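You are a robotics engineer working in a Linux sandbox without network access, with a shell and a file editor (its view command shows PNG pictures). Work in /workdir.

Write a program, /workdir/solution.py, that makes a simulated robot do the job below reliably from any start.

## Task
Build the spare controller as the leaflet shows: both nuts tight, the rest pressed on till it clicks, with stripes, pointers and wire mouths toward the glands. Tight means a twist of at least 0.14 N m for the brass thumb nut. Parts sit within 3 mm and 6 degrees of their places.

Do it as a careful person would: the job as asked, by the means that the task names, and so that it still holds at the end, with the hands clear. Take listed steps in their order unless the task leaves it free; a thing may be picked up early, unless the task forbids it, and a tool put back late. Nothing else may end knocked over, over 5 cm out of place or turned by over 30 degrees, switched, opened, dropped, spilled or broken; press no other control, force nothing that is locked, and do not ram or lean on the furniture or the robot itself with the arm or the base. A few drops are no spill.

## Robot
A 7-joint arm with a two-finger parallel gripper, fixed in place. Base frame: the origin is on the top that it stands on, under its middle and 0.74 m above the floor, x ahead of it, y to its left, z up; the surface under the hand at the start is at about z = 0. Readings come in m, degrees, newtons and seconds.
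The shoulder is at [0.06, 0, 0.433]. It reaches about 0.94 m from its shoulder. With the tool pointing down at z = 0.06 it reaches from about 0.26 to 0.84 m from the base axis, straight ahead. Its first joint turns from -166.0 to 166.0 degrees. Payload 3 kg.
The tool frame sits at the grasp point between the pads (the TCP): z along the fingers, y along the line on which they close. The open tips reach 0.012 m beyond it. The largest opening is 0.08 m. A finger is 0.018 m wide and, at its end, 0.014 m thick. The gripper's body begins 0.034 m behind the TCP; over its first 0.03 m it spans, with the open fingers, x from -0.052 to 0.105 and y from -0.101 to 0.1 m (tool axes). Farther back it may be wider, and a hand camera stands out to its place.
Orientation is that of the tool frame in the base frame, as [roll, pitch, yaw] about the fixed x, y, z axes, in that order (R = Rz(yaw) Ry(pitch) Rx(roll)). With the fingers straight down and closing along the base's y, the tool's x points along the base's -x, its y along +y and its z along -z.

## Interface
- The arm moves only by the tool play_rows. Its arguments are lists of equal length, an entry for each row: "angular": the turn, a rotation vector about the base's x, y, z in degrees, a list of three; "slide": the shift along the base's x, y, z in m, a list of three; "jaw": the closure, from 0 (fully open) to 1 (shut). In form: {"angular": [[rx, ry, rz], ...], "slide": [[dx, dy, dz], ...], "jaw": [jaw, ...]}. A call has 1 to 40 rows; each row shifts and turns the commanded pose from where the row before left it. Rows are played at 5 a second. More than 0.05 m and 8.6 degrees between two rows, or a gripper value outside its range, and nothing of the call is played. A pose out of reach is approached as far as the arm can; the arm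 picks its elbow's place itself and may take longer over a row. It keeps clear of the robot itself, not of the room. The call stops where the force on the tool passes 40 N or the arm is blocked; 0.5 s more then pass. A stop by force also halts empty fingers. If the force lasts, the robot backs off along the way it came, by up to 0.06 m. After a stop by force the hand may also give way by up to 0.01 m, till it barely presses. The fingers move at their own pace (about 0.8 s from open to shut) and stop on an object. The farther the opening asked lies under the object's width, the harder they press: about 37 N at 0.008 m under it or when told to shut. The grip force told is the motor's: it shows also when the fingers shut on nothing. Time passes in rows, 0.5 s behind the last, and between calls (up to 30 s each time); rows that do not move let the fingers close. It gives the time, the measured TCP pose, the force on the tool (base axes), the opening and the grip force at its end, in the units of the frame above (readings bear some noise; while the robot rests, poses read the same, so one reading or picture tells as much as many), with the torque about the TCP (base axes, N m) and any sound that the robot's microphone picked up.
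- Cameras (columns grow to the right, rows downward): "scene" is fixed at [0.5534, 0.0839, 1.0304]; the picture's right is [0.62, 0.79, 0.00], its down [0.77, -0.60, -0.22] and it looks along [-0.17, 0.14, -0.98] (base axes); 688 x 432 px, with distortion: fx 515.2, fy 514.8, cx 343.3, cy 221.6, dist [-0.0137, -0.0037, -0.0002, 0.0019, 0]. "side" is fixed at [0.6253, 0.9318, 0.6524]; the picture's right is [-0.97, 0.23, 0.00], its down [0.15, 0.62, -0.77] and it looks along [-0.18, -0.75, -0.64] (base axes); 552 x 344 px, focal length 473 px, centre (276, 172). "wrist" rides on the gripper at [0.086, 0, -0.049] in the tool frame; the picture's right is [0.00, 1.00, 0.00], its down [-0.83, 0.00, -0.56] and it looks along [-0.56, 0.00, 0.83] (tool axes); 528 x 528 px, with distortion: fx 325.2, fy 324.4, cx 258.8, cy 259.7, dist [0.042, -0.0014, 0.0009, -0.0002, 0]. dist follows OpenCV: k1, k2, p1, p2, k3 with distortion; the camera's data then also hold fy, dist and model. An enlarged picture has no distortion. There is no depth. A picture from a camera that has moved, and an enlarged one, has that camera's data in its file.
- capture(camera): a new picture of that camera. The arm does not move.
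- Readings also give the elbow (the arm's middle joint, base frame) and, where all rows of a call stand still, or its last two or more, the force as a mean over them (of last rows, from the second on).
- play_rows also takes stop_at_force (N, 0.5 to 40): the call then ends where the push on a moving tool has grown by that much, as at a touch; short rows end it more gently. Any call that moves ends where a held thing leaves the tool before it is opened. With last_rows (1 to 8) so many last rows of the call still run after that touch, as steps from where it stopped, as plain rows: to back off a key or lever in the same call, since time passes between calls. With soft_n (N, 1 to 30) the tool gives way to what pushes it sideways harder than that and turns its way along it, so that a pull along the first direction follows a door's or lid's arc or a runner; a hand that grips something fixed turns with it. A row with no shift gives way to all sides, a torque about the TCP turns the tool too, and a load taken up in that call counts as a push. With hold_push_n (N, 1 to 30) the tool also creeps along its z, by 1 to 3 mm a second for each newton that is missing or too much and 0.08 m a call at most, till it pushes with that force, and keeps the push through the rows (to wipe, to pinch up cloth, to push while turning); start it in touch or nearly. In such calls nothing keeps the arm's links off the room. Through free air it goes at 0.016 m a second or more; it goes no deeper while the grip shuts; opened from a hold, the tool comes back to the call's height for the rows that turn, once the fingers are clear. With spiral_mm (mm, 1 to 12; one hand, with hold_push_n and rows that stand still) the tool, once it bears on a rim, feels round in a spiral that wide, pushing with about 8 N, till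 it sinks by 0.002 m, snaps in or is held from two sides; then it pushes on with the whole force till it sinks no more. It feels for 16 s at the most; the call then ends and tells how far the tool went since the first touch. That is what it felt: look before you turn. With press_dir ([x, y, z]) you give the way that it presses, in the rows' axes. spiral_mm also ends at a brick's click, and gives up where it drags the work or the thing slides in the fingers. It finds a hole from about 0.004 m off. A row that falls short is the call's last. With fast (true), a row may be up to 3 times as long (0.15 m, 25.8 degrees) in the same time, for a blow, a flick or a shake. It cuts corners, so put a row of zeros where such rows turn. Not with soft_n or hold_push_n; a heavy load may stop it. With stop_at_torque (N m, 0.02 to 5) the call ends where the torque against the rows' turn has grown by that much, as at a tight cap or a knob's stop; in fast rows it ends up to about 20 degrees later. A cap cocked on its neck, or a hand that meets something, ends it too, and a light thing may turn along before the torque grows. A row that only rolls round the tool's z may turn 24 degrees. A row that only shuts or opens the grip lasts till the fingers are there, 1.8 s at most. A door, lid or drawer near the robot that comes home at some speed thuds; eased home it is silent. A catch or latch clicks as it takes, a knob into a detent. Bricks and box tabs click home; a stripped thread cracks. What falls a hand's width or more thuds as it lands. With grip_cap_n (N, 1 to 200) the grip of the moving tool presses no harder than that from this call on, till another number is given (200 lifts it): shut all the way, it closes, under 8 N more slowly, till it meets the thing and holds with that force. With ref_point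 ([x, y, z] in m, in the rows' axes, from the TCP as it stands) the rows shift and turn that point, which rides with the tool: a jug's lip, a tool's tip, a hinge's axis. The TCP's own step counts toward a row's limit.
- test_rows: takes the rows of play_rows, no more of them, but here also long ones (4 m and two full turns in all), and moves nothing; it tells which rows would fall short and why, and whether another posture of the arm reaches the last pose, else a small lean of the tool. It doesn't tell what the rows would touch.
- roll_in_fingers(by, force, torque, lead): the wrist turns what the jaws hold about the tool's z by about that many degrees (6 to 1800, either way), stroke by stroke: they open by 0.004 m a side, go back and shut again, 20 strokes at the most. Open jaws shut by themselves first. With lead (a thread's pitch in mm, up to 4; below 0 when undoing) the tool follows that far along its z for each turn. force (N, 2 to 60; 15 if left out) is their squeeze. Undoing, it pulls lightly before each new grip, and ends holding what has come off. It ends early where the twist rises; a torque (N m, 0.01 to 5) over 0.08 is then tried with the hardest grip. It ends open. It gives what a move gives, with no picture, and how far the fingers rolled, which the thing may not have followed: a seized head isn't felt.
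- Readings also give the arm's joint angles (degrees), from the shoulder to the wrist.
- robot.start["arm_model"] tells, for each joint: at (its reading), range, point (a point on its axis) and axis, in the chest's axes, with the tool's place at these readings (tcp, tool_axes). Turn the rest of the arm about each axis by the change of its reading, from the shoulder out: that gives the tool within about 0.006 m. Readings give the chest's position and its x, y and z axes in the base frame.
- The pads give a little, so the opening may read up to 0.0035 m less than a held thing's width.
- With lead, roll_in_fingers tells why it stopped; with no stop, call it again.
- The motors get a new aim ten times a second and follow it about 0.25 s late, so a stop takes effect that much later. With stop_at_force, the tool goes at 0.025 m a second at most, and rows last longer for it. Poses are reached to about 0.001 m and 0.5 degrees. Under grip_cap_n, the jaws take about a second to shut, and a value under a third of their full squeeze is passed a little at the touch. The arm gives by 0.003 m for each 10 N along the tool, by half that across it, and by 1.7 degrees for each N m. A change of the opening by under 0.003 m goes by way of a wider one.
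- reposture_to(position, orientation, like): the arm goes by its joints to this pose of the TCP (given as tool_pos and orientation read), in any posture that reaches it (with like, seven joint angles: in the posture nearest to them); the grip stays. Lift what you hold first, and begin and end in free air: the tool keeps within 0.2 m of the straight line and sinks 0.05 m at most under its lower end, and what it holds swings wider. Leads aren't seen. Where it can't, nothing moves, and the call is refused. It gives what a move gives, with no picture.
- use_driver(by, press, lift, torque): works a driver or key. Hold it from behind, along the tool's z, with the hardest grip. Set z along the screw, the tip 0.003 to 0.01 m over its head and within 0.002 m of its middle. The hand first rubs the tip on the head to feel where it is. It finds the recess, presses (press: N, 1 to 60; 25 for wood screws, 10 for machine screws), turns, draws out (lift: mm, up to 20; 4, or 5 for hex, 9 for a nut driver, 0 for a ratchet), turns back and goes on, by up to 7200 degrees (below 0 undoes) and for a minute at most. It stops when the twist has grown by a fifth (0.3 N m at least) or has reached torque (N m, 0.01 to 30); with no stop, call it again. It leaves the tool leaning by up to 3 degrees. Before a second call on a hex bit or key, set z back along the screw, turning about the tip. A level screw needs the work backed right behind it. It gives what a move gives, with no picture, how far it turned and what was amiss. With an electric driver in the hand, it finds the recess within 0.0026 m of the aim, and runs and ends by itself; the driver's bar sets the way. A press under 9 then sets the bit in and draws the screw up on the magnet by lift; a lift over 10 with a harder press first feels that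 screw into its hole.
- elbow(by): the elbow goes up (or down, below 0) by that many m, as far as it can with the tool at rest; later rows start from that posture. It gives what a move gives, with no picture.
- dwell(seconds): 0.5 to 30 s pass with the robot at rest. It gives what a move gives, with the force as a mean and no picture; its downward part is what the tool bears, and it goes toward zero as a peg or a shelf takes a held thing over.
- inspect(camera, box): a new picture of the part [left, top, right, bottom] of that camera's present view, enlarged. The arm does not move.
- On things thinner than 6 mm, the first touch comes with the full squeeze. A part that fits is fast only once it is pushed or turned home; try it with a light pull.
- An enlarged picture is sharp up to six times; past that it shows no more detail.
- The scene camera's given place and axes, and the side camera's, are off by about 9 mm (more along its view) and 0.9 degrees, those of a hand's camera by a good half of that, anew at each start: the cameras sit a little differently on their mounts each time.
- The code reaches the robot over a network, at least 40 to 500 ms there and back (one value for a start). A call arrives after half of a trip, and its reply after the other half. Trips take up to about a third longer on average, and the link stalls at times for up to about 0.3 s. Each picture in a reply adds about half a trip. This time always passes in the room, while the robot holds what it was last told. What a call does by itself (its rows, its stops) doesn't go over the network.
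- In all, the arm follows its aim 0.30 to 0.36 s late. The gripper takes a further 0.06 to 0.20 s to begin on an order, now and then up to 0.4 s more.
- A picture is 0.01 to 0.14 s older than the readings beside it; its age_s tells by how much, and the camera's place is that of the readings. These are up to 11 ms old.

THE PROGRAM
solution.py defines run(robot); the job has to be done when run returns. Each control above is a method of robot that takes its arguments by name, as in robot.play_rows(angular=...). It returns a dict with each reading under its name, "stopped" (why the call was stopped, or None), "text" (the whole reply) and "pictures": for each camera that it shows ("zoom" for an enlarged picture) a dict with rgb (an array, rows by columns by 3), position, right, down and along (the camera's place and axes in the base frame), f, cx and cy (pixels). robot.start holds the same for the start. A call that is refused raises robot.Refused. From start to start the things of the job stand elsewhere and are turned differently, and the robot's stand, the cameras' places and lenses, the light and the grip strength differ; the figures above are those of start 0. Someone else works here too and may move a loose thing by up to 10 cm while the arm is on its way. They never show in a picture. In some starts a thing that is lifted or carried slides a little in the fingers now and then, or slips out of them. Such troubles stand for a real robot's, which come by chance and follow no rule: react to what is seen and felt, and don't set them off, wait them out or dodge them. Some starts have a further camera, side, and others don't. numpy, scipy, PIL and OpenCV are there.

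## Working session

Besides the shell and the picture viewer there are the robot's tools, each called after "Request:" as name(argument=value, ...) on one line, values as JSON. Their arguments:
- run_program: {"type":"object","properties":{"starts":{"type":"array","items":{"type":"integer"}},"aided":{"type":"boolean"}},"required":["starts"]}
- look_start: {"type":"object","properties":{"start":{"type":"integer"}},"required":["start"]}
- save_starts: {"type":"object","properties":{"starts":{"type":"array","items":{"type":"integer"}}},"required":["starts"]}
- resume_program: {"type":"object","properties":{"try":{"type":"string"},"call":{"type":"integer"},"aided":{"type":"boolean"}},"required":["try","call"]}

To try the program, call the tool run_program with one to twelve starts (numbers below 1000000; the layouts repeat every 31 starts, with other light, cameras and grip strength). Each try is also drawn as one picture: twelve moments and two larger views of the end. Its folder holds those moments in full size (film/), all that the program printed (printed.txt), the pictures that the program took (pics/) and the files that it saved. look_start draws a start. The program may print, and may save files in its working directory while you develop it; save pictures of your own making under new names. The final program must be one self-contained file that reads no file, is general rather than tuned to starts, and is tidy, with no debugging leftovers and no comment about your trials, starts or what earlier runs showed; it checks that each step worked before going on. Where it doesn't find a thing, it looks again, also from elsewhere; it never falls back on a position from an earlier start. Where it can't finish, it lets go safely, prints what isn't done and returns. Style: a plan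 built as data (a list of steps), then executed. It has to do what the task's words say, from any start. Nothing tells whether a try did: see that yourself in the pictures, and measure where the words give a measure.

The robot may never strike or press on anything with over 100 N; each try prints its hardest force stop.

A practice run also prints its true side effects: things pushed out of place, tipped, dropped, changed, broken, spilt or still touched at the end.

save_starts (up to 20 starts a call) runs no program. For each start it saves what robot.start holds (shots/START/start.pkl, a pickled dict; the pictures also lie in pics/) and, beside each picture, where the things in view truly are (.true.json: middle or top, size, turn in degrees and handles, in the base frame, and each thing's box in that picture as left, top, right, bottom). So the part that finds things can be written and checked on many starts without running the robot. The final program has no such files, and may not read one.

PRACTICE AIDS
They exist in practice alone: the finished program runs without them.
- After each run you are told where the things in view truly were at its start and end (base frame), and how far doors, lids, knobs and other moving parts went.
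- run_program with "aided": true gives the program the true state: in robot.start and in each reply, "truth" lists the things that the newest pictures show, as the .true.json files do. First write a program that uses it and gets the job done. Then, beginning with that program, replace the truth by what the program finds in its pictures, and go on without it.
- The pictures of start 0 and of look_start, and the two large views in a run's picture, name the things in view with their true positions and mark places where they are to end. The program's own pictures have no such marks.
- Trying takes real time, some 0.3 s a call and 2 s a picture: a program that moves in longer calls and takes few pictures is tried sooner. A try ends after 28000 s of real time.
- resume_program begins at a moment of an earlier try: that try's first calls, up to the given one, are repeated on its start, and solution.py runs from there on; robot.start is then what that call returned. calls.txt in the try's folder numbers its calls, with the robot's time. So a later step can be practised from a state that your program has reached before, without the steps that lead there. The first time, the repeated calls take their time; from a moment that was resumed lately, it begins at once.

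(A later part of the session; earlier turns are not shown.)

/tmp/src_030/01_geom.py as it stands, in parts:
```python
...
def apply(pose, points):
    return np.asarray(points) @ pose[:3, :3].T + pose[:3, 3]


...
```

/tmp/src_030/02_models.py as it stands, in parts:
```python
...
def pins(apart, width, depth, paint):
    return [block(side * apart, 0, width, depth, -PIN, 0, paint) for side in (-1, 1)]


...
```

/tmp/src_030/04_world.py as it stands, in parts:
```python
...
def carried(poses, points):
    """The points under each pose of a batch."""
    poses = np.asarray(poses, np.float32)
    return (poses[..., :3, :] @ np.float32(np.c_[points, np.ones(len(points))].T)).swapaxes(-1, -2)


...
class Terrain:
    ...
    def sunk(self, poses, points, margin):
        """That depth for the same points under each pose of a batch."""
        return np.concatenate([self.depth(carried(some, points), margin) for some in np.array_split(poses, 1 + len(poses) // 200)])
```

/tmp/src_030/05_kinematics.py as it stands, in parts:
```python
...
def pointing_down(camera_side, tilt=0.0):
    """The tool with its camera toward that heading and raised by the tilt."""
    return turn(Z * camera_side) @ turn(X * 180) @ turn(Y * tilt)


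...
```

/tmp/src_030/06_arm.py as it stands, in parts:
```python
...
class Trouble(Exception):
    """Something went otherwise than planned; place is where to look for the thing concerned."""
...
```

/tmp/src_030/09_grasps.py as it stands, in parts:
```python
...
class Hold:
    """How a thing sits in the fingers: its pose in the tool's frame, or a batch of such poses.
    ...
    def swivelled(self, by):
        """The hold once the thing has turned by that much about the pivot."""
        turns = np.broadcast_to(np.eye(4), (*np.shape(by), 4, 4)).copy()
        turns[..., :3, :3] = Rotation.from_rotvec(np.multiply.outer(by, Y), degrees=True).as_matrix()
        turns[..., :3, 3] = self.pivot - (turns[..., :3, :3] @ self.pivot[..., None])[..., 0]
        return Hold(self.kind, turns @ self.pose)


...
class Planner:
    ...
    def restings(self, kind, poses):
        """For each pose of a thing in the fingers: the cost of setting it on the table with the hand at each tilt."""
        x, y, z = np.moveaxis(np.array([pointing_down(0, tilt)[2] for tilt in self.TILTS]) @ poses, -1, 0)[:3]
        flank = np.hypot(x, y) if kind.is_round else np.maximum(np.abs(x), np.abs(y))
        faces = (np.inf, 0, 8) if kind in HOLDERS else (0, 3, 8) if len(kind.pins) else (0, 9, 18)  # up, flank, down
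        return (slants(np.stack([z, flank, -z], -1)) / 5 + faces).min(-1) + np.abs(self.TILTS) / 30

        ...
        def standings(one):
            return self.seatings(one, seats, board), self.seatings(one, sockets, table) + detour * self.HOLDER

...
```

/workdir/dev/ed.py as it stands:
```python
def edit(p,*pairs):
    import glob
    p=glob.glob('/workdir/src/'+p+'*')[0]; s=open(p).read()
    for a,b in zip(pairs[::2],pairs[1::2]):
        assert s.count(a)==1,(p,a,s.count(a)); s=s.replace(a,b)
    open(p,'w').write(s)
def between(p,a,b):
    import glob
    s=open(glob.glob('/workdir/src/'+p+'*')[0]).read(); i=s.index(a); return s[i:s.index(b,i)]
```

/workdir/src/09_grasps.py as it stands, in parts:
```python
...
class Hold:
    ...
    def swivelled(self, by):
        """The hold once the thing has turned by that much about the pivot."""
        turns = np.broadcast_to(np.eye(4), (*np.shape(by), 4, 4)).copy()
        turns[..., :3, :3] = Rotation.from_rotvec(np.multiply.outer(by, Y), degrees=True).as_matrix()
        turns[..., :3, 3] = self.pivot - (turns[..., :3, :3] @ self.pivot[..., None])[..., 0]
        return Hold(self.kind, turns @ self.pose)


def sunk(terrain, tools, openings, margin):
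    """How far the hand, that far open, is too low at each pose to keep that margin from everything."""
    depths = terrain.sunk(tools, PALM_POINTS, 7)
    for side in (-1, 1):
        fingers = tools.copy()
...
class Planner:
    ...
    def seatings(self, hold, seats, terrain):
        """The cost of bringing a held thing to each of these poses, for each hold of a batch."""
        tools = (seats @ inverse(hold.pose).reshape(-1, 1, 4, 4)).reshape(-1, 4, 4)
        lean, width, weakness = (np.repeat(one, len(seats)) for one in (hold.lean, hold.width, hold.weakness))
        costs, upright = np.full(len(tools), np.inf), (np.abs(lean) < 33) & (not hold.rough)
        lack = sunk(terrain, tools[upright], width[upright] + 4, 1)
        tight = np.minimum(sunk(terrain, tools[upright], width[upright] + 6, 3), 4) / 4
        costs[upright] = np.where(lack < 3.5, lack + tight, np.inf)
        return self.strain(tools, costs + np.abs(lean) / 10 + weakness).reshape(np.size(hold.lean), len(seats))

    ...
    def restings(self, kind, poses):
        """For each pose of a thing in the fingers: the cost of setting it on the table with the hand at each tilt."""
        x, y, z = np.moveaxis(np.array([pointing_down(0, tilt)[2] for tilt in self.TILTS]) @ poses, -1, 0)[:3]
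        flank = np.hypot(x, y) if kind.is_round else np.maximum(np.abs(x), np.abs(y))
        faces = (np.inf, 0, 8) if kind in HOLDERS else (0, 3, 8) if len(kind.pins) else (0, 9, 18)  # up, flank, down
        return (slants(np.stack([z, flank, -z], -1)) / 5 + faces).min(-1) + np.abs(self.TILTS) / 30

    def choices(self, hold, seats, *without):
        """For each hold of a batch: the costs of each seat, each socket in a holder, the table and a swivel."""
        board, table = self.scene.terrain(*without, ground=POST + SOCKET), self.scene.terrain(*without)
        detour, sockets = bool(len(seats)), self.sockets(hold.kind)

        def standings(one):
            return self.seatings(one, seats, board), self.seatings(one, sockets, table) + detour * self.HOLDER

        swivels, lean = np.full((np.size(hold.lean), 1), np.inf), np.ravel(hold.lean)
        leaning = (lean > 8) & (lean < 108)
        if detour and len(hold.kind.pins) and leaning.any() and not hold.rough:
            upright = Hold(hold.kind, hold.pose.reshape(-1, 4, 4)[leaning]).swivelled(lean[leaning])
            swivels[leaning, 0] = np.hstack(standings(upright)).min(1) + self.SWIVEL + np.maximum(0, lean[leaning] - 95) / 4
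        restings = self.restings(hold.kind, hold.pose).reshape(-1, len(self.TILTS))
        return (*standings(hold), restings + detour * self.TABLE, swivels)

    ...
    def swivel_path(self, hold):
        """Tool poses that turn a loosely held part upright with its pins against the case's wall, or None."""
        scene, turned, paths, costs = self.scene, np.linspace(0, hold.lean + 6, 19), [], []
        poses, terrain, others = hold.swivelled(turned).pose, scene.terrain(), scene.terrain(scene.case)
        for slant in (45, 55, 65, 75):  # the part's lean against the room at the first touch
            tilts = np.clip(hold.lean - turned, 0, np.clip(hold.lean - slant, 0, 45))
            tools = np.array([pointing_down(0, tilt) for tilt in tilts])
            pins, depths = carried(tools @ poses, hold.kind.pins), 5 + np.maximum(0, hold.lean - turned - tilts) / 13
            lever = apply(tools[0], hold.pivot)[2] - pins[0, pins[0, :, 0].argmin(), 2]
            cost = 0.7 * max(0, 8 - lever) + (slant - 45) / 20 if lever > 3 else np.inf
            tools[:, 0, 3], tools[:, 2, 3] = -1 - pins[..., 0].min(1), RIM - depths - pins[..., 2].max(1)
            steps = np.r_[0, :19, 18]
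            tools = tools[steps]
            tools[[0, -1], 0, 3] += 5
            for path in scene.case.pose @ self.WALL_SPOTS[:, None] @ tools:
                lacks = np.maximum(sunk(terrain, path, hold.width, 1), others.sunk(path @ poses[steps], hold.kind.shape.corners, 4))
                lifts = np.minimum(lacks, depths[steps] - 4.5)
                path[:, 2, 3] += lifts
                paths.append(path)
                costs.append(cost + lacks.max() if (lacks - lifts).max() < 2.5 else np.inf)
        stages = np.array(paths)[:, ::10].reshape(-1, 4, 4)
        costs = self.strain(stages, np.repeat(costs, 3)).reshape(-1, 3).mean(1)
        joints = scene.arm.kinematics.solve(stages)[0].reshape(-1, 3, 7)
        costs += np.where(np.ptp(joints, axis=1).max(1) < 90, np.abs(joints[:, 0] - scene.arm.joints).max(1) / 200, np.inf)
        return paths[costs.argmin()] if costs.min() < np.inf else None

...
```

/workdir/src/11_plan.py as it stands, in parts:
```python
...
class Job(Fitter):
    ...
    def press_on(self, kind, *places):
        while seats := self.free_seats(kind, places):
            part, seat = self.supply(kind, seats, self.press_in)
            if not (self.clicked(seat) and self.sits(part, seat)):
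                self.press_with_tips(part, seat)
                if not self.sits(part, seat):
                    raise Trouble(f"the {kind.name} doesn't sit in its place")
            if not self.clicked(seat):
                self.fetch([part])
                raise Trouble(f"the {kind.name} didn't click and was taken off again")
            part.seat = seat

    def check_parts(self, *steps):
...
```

```bash
cd /workdir/dev; cat > /tmp/e1.py <<'EOF'
from ed import *
edit('09',
"""        lack = sunk(terrain, tools[upright], width[upright] + 4, 1)
""",
"""        lack = sunk(terrain, tools[upright], width[upright] + 4, 0)
""",
"""(0, 3, 8) if len(kind.pins)""", """(0, 6, 11) if len(kind.pins)""",
"""        return Hold(self.kind, turns @ self.pose)
""",
"""        return Hold(self.kind, turns @ self.pose)

    def swivel_cost(self, tilt):
        \"\"\"What it costs that the pins' tips lie only little under the pivot with the hand at that tilt.\"\"\"
        lever = ((self.pivot[..., None, :] - carried(self.pose, self.kind.pins)) @ pointing_down(0, tilt)[2, :3]).min(-1)
        return np.where(lever > 3, 0.7 * np.maximum(0, 8 - lever), np.inf)
""",
"""            upright = Hold(hold.kind, hold.pose.reshape(-1, 4, 4)[leaning]).swivelled(lean[leaning])
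            swivels[leaning, 0] = np.hstack(standings(upright)).min(1) + self.SWIVEL + np.maximum(0, lean[leaning] - 95) / 4
""",
"""            before = Hold(hold.kind, hold.pose.reshape(-1, 4, 4)[leaning])
            after = before.swivelled(before.lean)
            later = np.hstack([*standings(after), self.restings(hold.kind, after.pose) + self.TABLE]).min(1)
            swivels[leaning, 0] = self.SWIVEL + before.swivel_cost(45) + later
""",
"""            lever = apply(tools[0], hold.pivot)[2] - pins[0, pins[0, :, 0].argmin(), 2]
            cost = 0.7 * max(0, 8 - lever) + (slant - 45) / 20 if lever > 3 else np.inf
""",
"""            cost = hold.swivel_cost(tilts[0]) + (slant - 45) / 20
""")
edit('11',
"""                raise Trouble(f"the {kind.name} didn't click and was taken off again")
            part.seat = seat
""",
"""                raise Trouble(f"the {kind.name} didn't click and was taken off again")
            part.pose = part.seat = seat
""")
EOF
python3 /tmp/e1.py; cat fake.py | head -150; cat hook.py
```

```text
# flow test without physics: fake.py LAYOUT...
from e import *
import e as E
import json,resource,traceback
D0=load('024_start0'); V=int(os.environ.get('V',0))
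def layout(n,rng):
    T={}
    for f in sorted(glob.glob(f'/workdir/shots/{n}/pics/*.true.json')):
        J=json.load(open(f))
        for t in J if isinstance(J,list) else J['things']:
            if 'centre' in t: T[t['name'],tuple(t['centre'])]=t
    T=list(T.values()); things=[Thing(PLATE,np.eye(4))]; others=[]
    for t in T:
        k=[KINDS[a] for a,b in NAMES.items() if b in t['name']]; c=np.array(t['centre'])*1000
        if t['name']=='leaflet':
            L=flat(*c[:2],t['yaw'])@shift(0,-95,0); things+=[Thing(LEAFLET,L),Thing(CASE,L@shift(-30,-160,0))]
        elif k:
            k=k[0]; R=turn(Z*t['yaw'])@turn(X*t['tilt']*rng.choice([-1,1]))
            if k is CAPACITOR: R=R@turn(Z*rng.uniform(0,360)) if t['tilt']>45 else R
            things.append(Thing(k,shift(c)@R@shift(-k.shape.middle)))
        else: others.append(t)
    return things,others
class Fake:
    class Refused(Exception): pass
    def __init__(s):
        s.start=dict(D0['start']); s.start['pictures']={'wrist':pickle.load(open('/workdir/shots/0/start.pkl','rb'))['pictures']['wrist']}
        s.K=Kinematics(s.start); s.pose=pose_of(s.start); s.j=np.array(s.start['joint angles']); s.w=80; s.t=0; s.target=None; s.rolls=0; s.hits=set(); s.n=0
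    def reply(s,stop=None,text=''):
        s.n+=1; return {'tool_pos':s.pose[:3,3]/1000,'orientation':Rotation.from_matrix(s.pose[:3,:3]).as_euler('xyz',degrees=True),'joint angles':s.j,'gripper_width':s.w/1000,'contact_force':[0,0,0],'ft_torque':[0,0,0],'stopped':stop,'text':text}
    def play_rows(s,angular,slide,jaw,stop_at_force=0,**k):
        assert len(jaw)<=40; s.t+=.7; P=[]; A=JOB.arm
        s.w=80*(1-jaw[0]) if jaw[0]<1 else (A.load.width-1 if A.load else s.target-1 if s.target else 0)
        if k.get('stop_at_torque'):
            s.rolls+=1; s.w=18; s.t+=1
            if s.rolls%10 in (9,0): return s.reply('torque')
        if stop_at_force>=24:
            for d in slide: s.t+=.2
            s.pose=shift(0,0,np.sum(slide,0)[2]*1000+11)@s.pose; return s.reply('force','heard: snap')
        if stop_at_force==2.5: s.pose=shift(0,0,np.sum(slide,0)[2]*1000+6)@s.pose; return s.reply('force')
        for a,d in zip(angular,slide):
            assert np.linalg.norm(d)<=.05 and np.linalg.norm(a)<=(25.8 if k.get('fast') else 8.6),(a,d)
            s.pose=nudged(s.pose,np.r_[np.array(d)*1000,a]); s.t+=.2; P.append(s.pose)
        stop=None
        for i,p in enumerate(P):
            if i and np.allclose(p,P[i-1]): continue
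            j,ok=s.K.follow([p],[s.j],6)
            if not ok[0]: j,ok=s.K.follow([p],j,25)
            s.j=j[0]
            if not ok[0]:
                q=s.K.forward(j)[0][0]
                if gap(p,q)[0]>5 or gap(p,q)[1]>3: s.pose=q; stop='out of reach'; P=P[:i+1]; print('   short',gap(p,q),s.j.round()); break
        pts=carried(np.array(P),hand_points(s.w)).reshape(-1,3); lp=carried(np.array(P)@A.load.pose,A.load.kind.shape.corners).reshape(-1,3) if A.load else pts[:0]
        fn=[f.name for f in traceback.extract_stack()]
        for t in JOB.scene.things:
            for what,q in (('hand',pts),('load',lp)):
                if what=='load' and set(fn)&{'enter','press_in','swivel','bring'} and 'go' not in fn: continue
                d=t.distance(q,1).min(initial=1)
                if d<-.8 and 'screw' not in fn and (what,t.kind.name,fn[-4]) not in s.hits and not(s.target and what=='hand' and d>-1.2): s.hits.add((what,t.kind.name,fn[-4])); print('   HIT',what,t.kind.name,round(d,1),'/'.join(fn[-6:-1]))
        if pts[:,2].min()<-.3: print('   HIT table',pts[:,2].min(),fn[-5:-1])
        return s.reply(stop)
    def reposture_to(s,position,orientation,like): s.j=np.array(like); s.t+=3; return s.reply()
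    def roll_in_fingers(s,**k): s.rolls+=1; s.t+=52; return s.reply('torque asked for' if s.rolls%3==0 else None)
def main(n):
    global JOB
    rng=np.random.default_rng(n); things,others=layout(n,rng); R=Fake(); JOB=J=Job(R); S=J.scene; t0=time.time()
    def stock():
        S.things=things; S.case=S.of(CASE)[0]; B=S.bench=Bench.__new__(Bench); rows,columns=np.indices(np.array(Terrain.CELLS)//5); B.places=np.dstack([columns+.5,rows+.5,0*rows])*5+np.r_[Terrain.CORNER,0]
        B.heights=Terrain([([block(0,0,*np.array(o['size'][:2])*1000+10,0,o['foot_top_z'][1]*1000+10,'any')],flat(*np.array(o['centre'][:2])*1000,o['yaw'])) for o in others]).heights//10
        B.top=(B.places[...,0]>100)&(B.places[...,0]<900)&(abs(B.places[...,1])<700); B.bare=B.top&(B.heights[::5,::5]==0)
        for t in S.of(*PARTS):
            c=apply(inverse(S.case.pose),t.centre); low=apply(t.pose,t.kind.shape.corners)[:,2].min()
            if low>4 or (abs(c[:2])<(125,95)).all(): t.pose=S.case.pose@shift(np.r_[np.clip(c[:2],-30,30)*(1,.3)+(0,0),0]-c*(1,1,0)+Z*(8-low))@inverse(S.case.pose)@t.pose
        for k in S.lacking(): print('   lacking',k.name); S.add(k,S.case.pose@flat(rng.uniform(-150,150),-170,0,-k.shape.low[2]))
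    S.scout=lambda p: S.look(4,p+50*Z,380,slant=17,spin=2); S.take_stock=stock; S.picture=lambda *a,**k: None; S.confirm=lambda t: None
    S.measure_hold=lambda: (J.arm.load.pose,.5); S.search_round=lambda p: None; S.search_table=lambda: None
    def restudy(t):
        S.look(3,t.centre,250,130)
        if t.kind in PARTS:
            up=t.pose[2,:3]; rests=[Z,-Z,unit(up*(1,1,0))] if t.kind.is_round else [*np.eye(3),*-np.eye(3)]; rest=max(rests,key=lambda r:r@up)
            t.pose=jiggled(t.pose[None],t.kind.centre,np.r_[0,0,0,unit(np.cross(t.pose[:3,:3]@rest,Z))*angle(rest,up)][None])[0]
            low=apply(t.pose,t.kind.shape.corners)[:,2].min()
            if low<5: t.pose=shift(0,0,-low)@t.pose
    S.restudy=restudy
    def lose(t,why=''): raise Trouble(t.kind.name+why,t.centre)
    S.lose=lose
    E.fit_seated=lambda k,seat,v,o:(seat,True)
    f=J.close_on
    def close_on(t,h,sp):
        R.target=h.width
        try: return f(t,h,sp)
        finally: R.target=None
    J.close_on=close_on; p=J.pick; nm=J.planner.next_move; line=[]
    def pick(g):
        T=g.thing.pose@inverse(g.hold.pose); line.append(f"| {g.thing.kind.name[:5]} r{np.hypot(*g.thing.centre[:2]):.0f} c{g.cost:.0f} t{angle(-T[:3,2],Z):.0f} l{g.hold.lean:.0f}"+(' ROUGH' if g.hold.rough else '')); p(g)
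    def move(*a):
        r=nm(*a); w={'seat':'','swivel':'sw','holder':'HOLDER','table':'TABLE'}[r[0]]
        if w and w!=line[-1]: line.append(w)
        return r
    J.pick=pick; J.planner.next_move=move; Job.ATTEMPTS=2
    print('== layout',n)
    if os.environ.get('TIP'):
        s0=S.take_stock
        def stock2():
            s0()
            for t in S.of(*PARTS):
                t.pose=shift(t.centre)@turn(Z*rng.uniform(0,360))@CUBE_TURNS[rng.integers(24)]@shift(-t.kind.centre) if t.centre[2]<20 and np.linalg.norm(t.centre-S.case.centre)>130 else t.pose
                if t.kind in HOLDERS and t.pose[2,2]>.9: t.pose=t.pose@turn(X*90)
                if np.linalg.norm(t.centre-S.case.centre)>130: t.pose=shift(0,0,-apply(t.pose,t.kind.shape.corners)[:,2].min())@t.pose
        S.take_stock=stock2
    left=list(itertools.dropwhile(J.perform,PLAN)); J.withdraw()
    print('  ',' '.join(line)); print('  ','LEFT '+left[0].title if left else 'done',f'sim {R.t:.0f} calls {R.n} cpu {time.time()-t0:.0f}',resource.getrusage(0).ru_maxrss//1000,'MB',flush=True)
for n in sys.argv[1:]:
    try: main(int(n))
    except Exception: print(traceback.format_exc()[-700:])


# ======== development only
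import pickle,time,os,traceback,resource
np.set_printoptions(precision=2,suppress=True,linewidth=200)
LOG=[]; TRUTH={}; STATES={}; FULL=[]; RESUME=None; ONLY=None; LIMIT=3000; SAVED={}
NAMES={'capacitor':'capac','relay':'relay','fuse':'blade fuse','2-way plug':'two-way','3-way plug':'three-way','4-way plug':'four-way','knob':'control knob','thumb nut':'thumb nut','circuit board':'circuit b','short holder':'short parts','long holder':'long parts'}
KINDS={k.name:k for k in (CASE,BOARD,SHORT_HOLDER,LONG_HOLDER,LEAFLET,PLATE,*PARTS)}
BORING=('t','tool_pos','orientation','contact_force','ft_torque','gripper_width','grasp_force','joint angles','elbow','chest position','chest axes','stops so far',"joints allow a turn about the tool's z of",'mean force')
class Enough(Exception): pass
class Spy:
    def __init__(s,r): s.r=r; s.start=r.start; s.Refused=r.Refused; s.n=0; s.truth=[]; s.t=0; s.tag=''; s.t0=r.start.get('t',0)
    def __getattr__(s,name):
        f=getattr(s.r,name)
        def call(**k):
            if s.t-s.t0>LIMIT: raise Enough()
            s.n+=1
            try: r=f(**k)
            except s.Refused as e: say('REFUSED',name,str(e)[:150]); raise
            s.t=r.get('t',s.t)
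            if name in('capture','inspect'):
                s.truth=r.get('truth') or []
                for t in s.truth:
                    if 'centre' in t: TRUTH[t['name'],tuple(np.round(t['centre'],2))]=t
                p=dict(list(r['pictures'].values())[0]); del p['rgb']; L=JOB.arm.load
                LOG.append(pickle.dumps(dict(n=s.n,pic=p,tool=pose_of(r) if 'tool_pos' in r else None,truth=s.truth,w=r.get('gripper_width'),load=L and (L.kind.name,L.pose),tag='/'.join(STACK),things=[(t.kind.name,t.pose) for t in JOB.scene.things])))
            else:
                o={a:b for a,b in k.items() if a not in('slide','angular','jaw','position','orientation','like')}; P=pose_of(r)
                FULL.append(f"{s.n} {s.t:.0f} {'/'.join(STACK[-2:])} {name if name!='play_rows' else len(k['jaw'])} {o or ''} {np.round(P[:3,3],1)} t{angle(-P[:3,2],Z):.0f} F{r['contact_force']} w{r['gripper_width']*1000:.1f} "+' | '.join(l for l in r['text'].split('\n') if l.split(':')[0] not in BORING)+f" ## J{np.round(r['joint angles']).astype(int).tolist()} T{r.get('ft_torque')} g{r.get('grasp_force')}")
            return r
        return call
def say(*a): _print(f'[{SPY.n} {SPY.t:.0f}]',*a,flush=True); FULL.append('>> '+' '.join(map(str,a)))
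def note(*a): FULL.append('>> '+' '.join(map(str,a)))
_print=print; print=say
def versus(kind,pose):
    T=[t for t in SPY.truth if NAMES.get(kind.name,'??') in t['name'] and 'centre' in t]
    if not T or pose is None: return ''
    c=apply(pose,kind.shape.middle); t=min(T,key=lambda t:np.linalg.norm(np.array(t['centre'])*1000-c))
    dy=(heading(pose[:3,0])-t['yaw']+180)%360-180; dy=0 if not kind.alike else (dy+90)%180-90 if kind.alike==180 else dy
    return f"err {(c-np.array(t['centre'])*1000).round(1)} yaw {dy:.0f} tilt {angle(pose[:3,2],Z):.0f}/{t['tilt']}"
STACK=[]
def wrap(owner,name,after=None,stack=False):
    f=owner[name] if isinstance(owner,dict) else getattr(owner,name)
    def g(*a,**k):
        if stack: STACK.append(name)
        try: r=f(*a,**k)
        finally:
            if stack: STACK.pop()
        if after: after(r,*a,**k)
        return r
    if isinstance(owner,dict): owner[name]=g
    else: setattr(owner,name,g)
def dump():
    scene=JOB.scene
    pickle.dump(dict(log=[pickle.loads(l) for l in LOG],truth=list(TRUTH.values()),nominal=scene.arm.mount,mount=scene.mount,wood=scene.wood,things=STATES[min(STATES)]['things'] if STATES else [(t.kind.name,t.pose,t.seat) for t in scene.things],start={k:v for k,v in SPY.start.items() if k!='pictures'},last=state('end')),open('log.pkl','wb'))
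    pickle.dump(STATES,open('states.pkl','wb')); open('full.txt','w').write('\n'.join(FULL)+'\n')
def state(title):
    S=JOB.scene; B=S.bench
    if B: return dict(title=title,things=[(t.kind.name,t.pose,t.seat) for t in S.things],mount=S.mount,nominal=JOB.arm.mount,wood=S.wood,heights=B.heights[::5,::5].copy(),bare=np.packbits(B.bare),top=np.packbits(B.top),aim=JOB.arm.aim,jaw=JOB.arm.jaw,start=START)
def restore(st):
    S=JOB.scene; S.things=[]
    for n,p,l in st['things']: S.add(KINDS[n],p).seat=l if isinstance(l,np.ndarray) else None
    S.case=S.of(CASE)[0]; S.mount=st['mount']; JOB.arm.mount=st['nominal']; S.wood=st['wood']; JOB.arm.jaw=st['jaw']
    B=S.bench=Bench.__new__(Bench); rows,columns=np.indices(np.array(Terrain.CELLS)//5); B.places=np.dstack([columns+.5,rows+.5,0*rows])*5+np.r_[Terrain.CORNER,0]
    B.heights=cv2.resize(np.int16(st['heights']),Terrain.CELLS[::-1],interpolation=cv2.INTER_NEAREST); B.bare,B.top=(np.unpackbits(st[k]).reshape(rows.shape)>0 for k in('bare','top'))
for n in 'come_down pick examine swivel let_go set_down enter press_in press_with_tips sits screw recover withdraw'.split(): wrap(Job,n,stack=True)
for n in 'go study restudy confirm survey survey_site'.split(): wrap(Scene,n,stack=True)
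wrap(Arm,'relax',stack=True)
wrap(Arm,'settle',lambda r,s,g,**k: note('settled',twist_between(g,s.pose).round(2)),True)
wrap(globals(),'calibrate',lambda r,p,v,n: note('calibrate',round(r[2],3),twist_between(n,r[1]).round(1),round(heading(r[0][:3,0]),1)))
wrap(globals(),'find_loose',lambda r,k,*a: note('flat',k.name,round(r[1],2),versus(k,r[0])))
LAST={}
wrap(globals(),'likeness',lambda r,*a: LAST.__setitem__('like',r))
wrap(globals(),'fit_edges',lambda r,*a,**k: LAST.__setitem__('fit',r))
wrap(globals(),'find_part',lambda r,*a,**k: LAST.__setitem__('part',r and round(r[0].support,2)))
def studied(r,s,place,paint): note('study',paint,place.round(),r and f"{r.kind.name} {r.centre.round()} t{angle(r.pose[:3,2],Z):.0f} {versus(r.kind,r.pose)} like {LAST['like'][paint]:.2f}",'sup',LAST.pop('part',None))
wrap(Scene,'study',studied)
def conf(f):
    def g(s,t):
        p=t.pose
        try: f(s,t)
        finally: note('confirm',t.kind.name,twist_between(p,LAST['fit'][0]).round(1),round(LAST['fit'][1].mean(),2),round(LAST['like'][t.kind.paint],2),versus(t.kind,t.pose))
    return g
Scene.confirm=conf(Scene.confirm)
def held(r,s):
    h=s.arm.load; k=h.kind; note('hold',k.name,'moved',twist_between(h.pose@shift(k.centre),r[0]@shift(k.centre)).round(1),round(r[1],2),f'lean {Hold(k,r[0]).lean:.0f}',versus(k,s.arm.pose@r[0]))
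wrap(Scene,'measure_hold',held)
wrap(globals(),'fit_seated',lambda r,k,seat,v,o: (note if r[1] and in_seat(k,r[0],seat) else say)('seated',k.name,len(v),r[1],twist_between(seat,r[0]).round(1),round(LAST['fit'][1].mean(),2),round(LAST['like'][k.paint],2),versus(k,r[0]),'click' if JOB.arm.clicked else ''))
wrap(Job,'enter',lambda r,s,seat,w: (note if r else say)('enter',s.arm.load.kind.name,r,twist_between(seat@inverse(s.arm.load.pose),s.arm.pose).round(1)))
def gf(r,s,t,*a): note('grasp',t.kind.name,t.centre.round(),f'{r.cost:.1f}',r.cost<np.inf and f"lean {r.hold.lean:.0f} w {r.hold.width:.0f} bite {r.hold.bite:.1f} spare {r.spare} {'ROUGH' if r.hold.rough else ''}")
wrap(Planner,'grasp_for',gf)
wrap(Planner,'next_move',lambda r,*a: note('move',r[0]))
wrap(Scene,'take_stock',lambda r,s: say('stock lacking',[k.name for k in s.lacking()],resource.getrusage(0).ru_maxrss//1000,'MB'))
def perf(f):
    def g(s,st):
        global RESUME
        if RESUME:
            if st.title!=RESUME['title']: return True
            restore(RESUME); RESUME=None
        if ONLY and ONLY[0]<=0: return True
        if ONLY: ONLY[0]-=1
        if s.scene.bench: STATES[SPY.n]=state(st.title)
        note('STEP',st.title,f'{SPY.t:.0f}'); r=f(s,st); dump(); return r
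    return g
Job.perform=perf(Job.perform)
_init=Job.__init__
def init(s,robot):
    global JOB; JOB=s; _init(s,robot)
Job.__init__=init
_run=run
def run(robot):
    global SPY,START
    SPY=Spy(robot); START={k:v for k,v in robot.start.items() if k not in('pictures','truth')}; t0=time.time(); c0=time.process_time()
    if RESUME:
        START=RESUME['start']; SPY.start={**robot.start,'arm_model':START['arm_model'],'chest position':START['chest position'],'pictures':{'wrist':START['lens']}}
    else: START['lens']={**robot.start['pictures']['wrist'],'rgb':np.zeros((528,528,0))}
    try: _run(SPY)
    except Enough: say('TIME LIMIT')
    except Exception: say(traceback.format_exc()[-1200:])
    finally: say('end',len(LOG),'pictures',round(time.time()-t0),'s real',round(time.process_time()-c0),'s cpu',resource.getrusage(0).ru_maxrss//1000,'MB'); dump()Traceback (most recent call last):
  File "/tmp/e1.py", line 1, in <module>
    from ed import *
ModuleNotFoundError: No module named 'ed'
```

```bash
cd /workdir; cat dev/r4.py; grep -n "^def \|^class " src/07_colour.py src/03_view.py src/01_geom.py src/05_kinematics.py; sed -n '/^def fit_hold/,$p' src/07_colour.py
```

```text
from e import *
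ims=[]
for r in sys.argv[1:]:
    D=load(r)
    for i,l in enumerate(D['log']):
        if 'examine' in l['tag'] and l['load'] and l['load'][0]=='capacitor':
            p=pic_of(l); tool=camera_pose(p)@inverse(D['nominal']); v=View(p,tool,D['mount']); H=l['load'][1]
            if abs(Hold(CAPACITOR,H).lean)>35: continue
            judge_paints(v,D['wood'],v.scale(apply(tool@H,CAPACITOR.shape.middle))); v.pose=D['mount']
            fingers=[(FINGER,turn(Z*s)@shift(0,10.4,0)) for s in (0,180)]
            pose,sup=fit_hold(CAPACITOR,H[None],v,fingers); W=tool@pose
            T=[t for t in l['truth'] if 'capac' in t['name']]
            if not T: continue
            t=min(T,key=lambda t:np.linalg.norm(np.array(t['centre'])*1000-W[:3,3]))
            if t['tilt']>6: continue
            err=(t['yaw']-heading(W[:3,0])+180)%360-180; spins=np.arange(-30,31,5)
            axes=np.c_[np.cross(Y,pose[:3,2]),Y,pose[:3,2]]
            F=[fit_edges(CAPACITOR.shape,pose@turn(Z*s),[v],(1,.6),(.3,.1,.3,.3,.5,2),axes,fingers) for s in spins]
            sc=np.array([(f[1]-.15).sum() for f in F]); col=paint_scores(painted_skin(CAPACITOR.shape,5000),[pose@turn(Z*s) for s in spins],[v],fingers).sum(1)
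            side=angle(-pose[:3,1]*(1,1,0),X)
            print(r[-3:],l['n'],f'side {side:.0f} err {err:.0f} edge {spins[sc.argmax()]} {sc.max()/sc[6]:.2f} col {spins[col.argmax()]} {col.max()-col[6]:.0f}',np.int32(col-col[6]))
            if abs(err)>8 and len(ims)<8: ims.append(draw(v,[(CAPACITOR.shape,pose)]))
cv2.imwrite('/tmp/p.png',grid(ims,4,400))
src/07_colour.py:26:def tones(rgb):
src/07_colour.py:31:def wood_hue(views):
src/07_colour.py:42:def odds_table():
src/07_colour.py:59:def judge_paints(view, wood, scale):
src/07_colour.py:76:def paint_scores(skin, poses, views, others=()):
src/07_colour.py:100:def painted_skin(shape, count):
src/07_colour.py:108:def likeness(shape, pose, views, others=()):
src/07_colour.py:116:def jiggled(poses, middle, twists):
src/07_colour.py:124:def climb(shape, poses, views, spread, keep, count=400, rounds=10, tries=12):
src/07_colour.py:140:def peaks(views, paint, middle, reach, levels, width, least):
src/07_colour.py:161:def with_surround(kind):
src/07_colour.py:171:def find_flat(kind, views, places):
src/07_colour.py:191:def find_loose(kind, views, places):
src/07_colour.py:206:def find_leaflet(views, case):
src/07_colour.py:215:def calibrate(pose, views, nominal):
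src/07_colour.py:240:def unlikeness(kind, a, b):
src/07_colour.py:247:def distinct(kind, poses, count, apart=25):
src/07_colour.py:255:def guess_part(kind, views, place, ground):
src/07_colour.py:266:def settled(kind, pose):
src/07_colour.py:278:def judge_part(kind, views, pose, others, ground):
src/07_colour.py:293:def find_part(kinds, views, place, others, ground):
src/07_colour.py:312:def find_stripe(pose, view):
src/07_colour.py:324:def fit_seated(kind, seat, views, others):
src/07_colour.py:338:def fit_hold(kind, guesses, view, fingers):
src/03_view.py:5:def camera_pose(picture):
src/03_view.py:12:class View:
src/03_view.py:76:def sample(image, pixels):
src/03_view.py:84:class EdgeSearch:
src/03_view.py:130:def fit_edges(shape, pose, views, reaches, spread=(5, 5, 5, 20, 20, 20), axes=None, others=()):
src/03_view.py:156:def fit_mount(shape, pose, views, mount, nominal, reaches, spread):
src/01_geom.py:18:def unit(v):
src/01_geom.py:22:def shift(*xyz):
src/01_geom.py:28:def turn(rotvec):
src/01_geom.py:34:def inverse(pose):
src/01_geom.py:38:def apply(pose, points):
src/01_geom.py:42:def nudged(pose, twist):
src/01_geom.py:49:def twist_between(a, b):
src/01_geom.py:55:def gap(a, b):
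src/01_geom.py:61:def angle(u, v):
src/01_geom.py:65:def heading(v):
src/01_geom.py:69:def flat(x, y, yaw, z=0.0):
src/01_geom.py:73:class Solid:
src/01_geom.py:95:def oblong(x, y, width, depth, radius=0.0):
src/01_geom.py:104:def circle(x, y, diameter, sides=24):
src/01_geom.py:109:def ring(middle, diameter, count=12):
src/01_geom.py:113:def block(x, y, width, depth, z0, z1, paint, **more):
src/01_geom.py:117:def post(x, y, diameter, z0, z1, paint, sides=24, **more):
src/01_geom.py:121:def mark(outline, z, paint, place=None):
src/01_geom.py:126:class Shape:
src/05_kinematics.py:5:def pose_of(reading):
src/05_kinematics.py:11:def pointing_down(camera_side, tilt=0.0):
src/05_kinematics.py:16:class Kinematics:
def fit_hold(kind, guesses, view, fingers):
    """A held thing's pose in the tool's frame, found from these guesses, and its edges' support."""
    shape, fits = kind.shape, []
    moved = climb(shape, guesses.repeat(4, 0), [view], np.array([4, 0, 4, 0, 8, 0]), (24, 6), 2500)[0]
    for guess in [*distinct(kind, moved, 3, 10), *guesses]:
        axes = np.c_[np.cross(Y, guess[:3, 2]), Y, guess[:3, 2]]
        spread = (3, 0.2, 3, 0.3, 6, 2 if kind.is_round and kind.alike else 0.3)
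        fits.append(fit_edges(shape, guess, [view], (2.5, 1.6, 1.0, 0.6), spread, axes, fingers))
    pose, support = max(fits, key=lambda fit: (fit[1] - 0.15).sum())
    return pose, support.mean()
```

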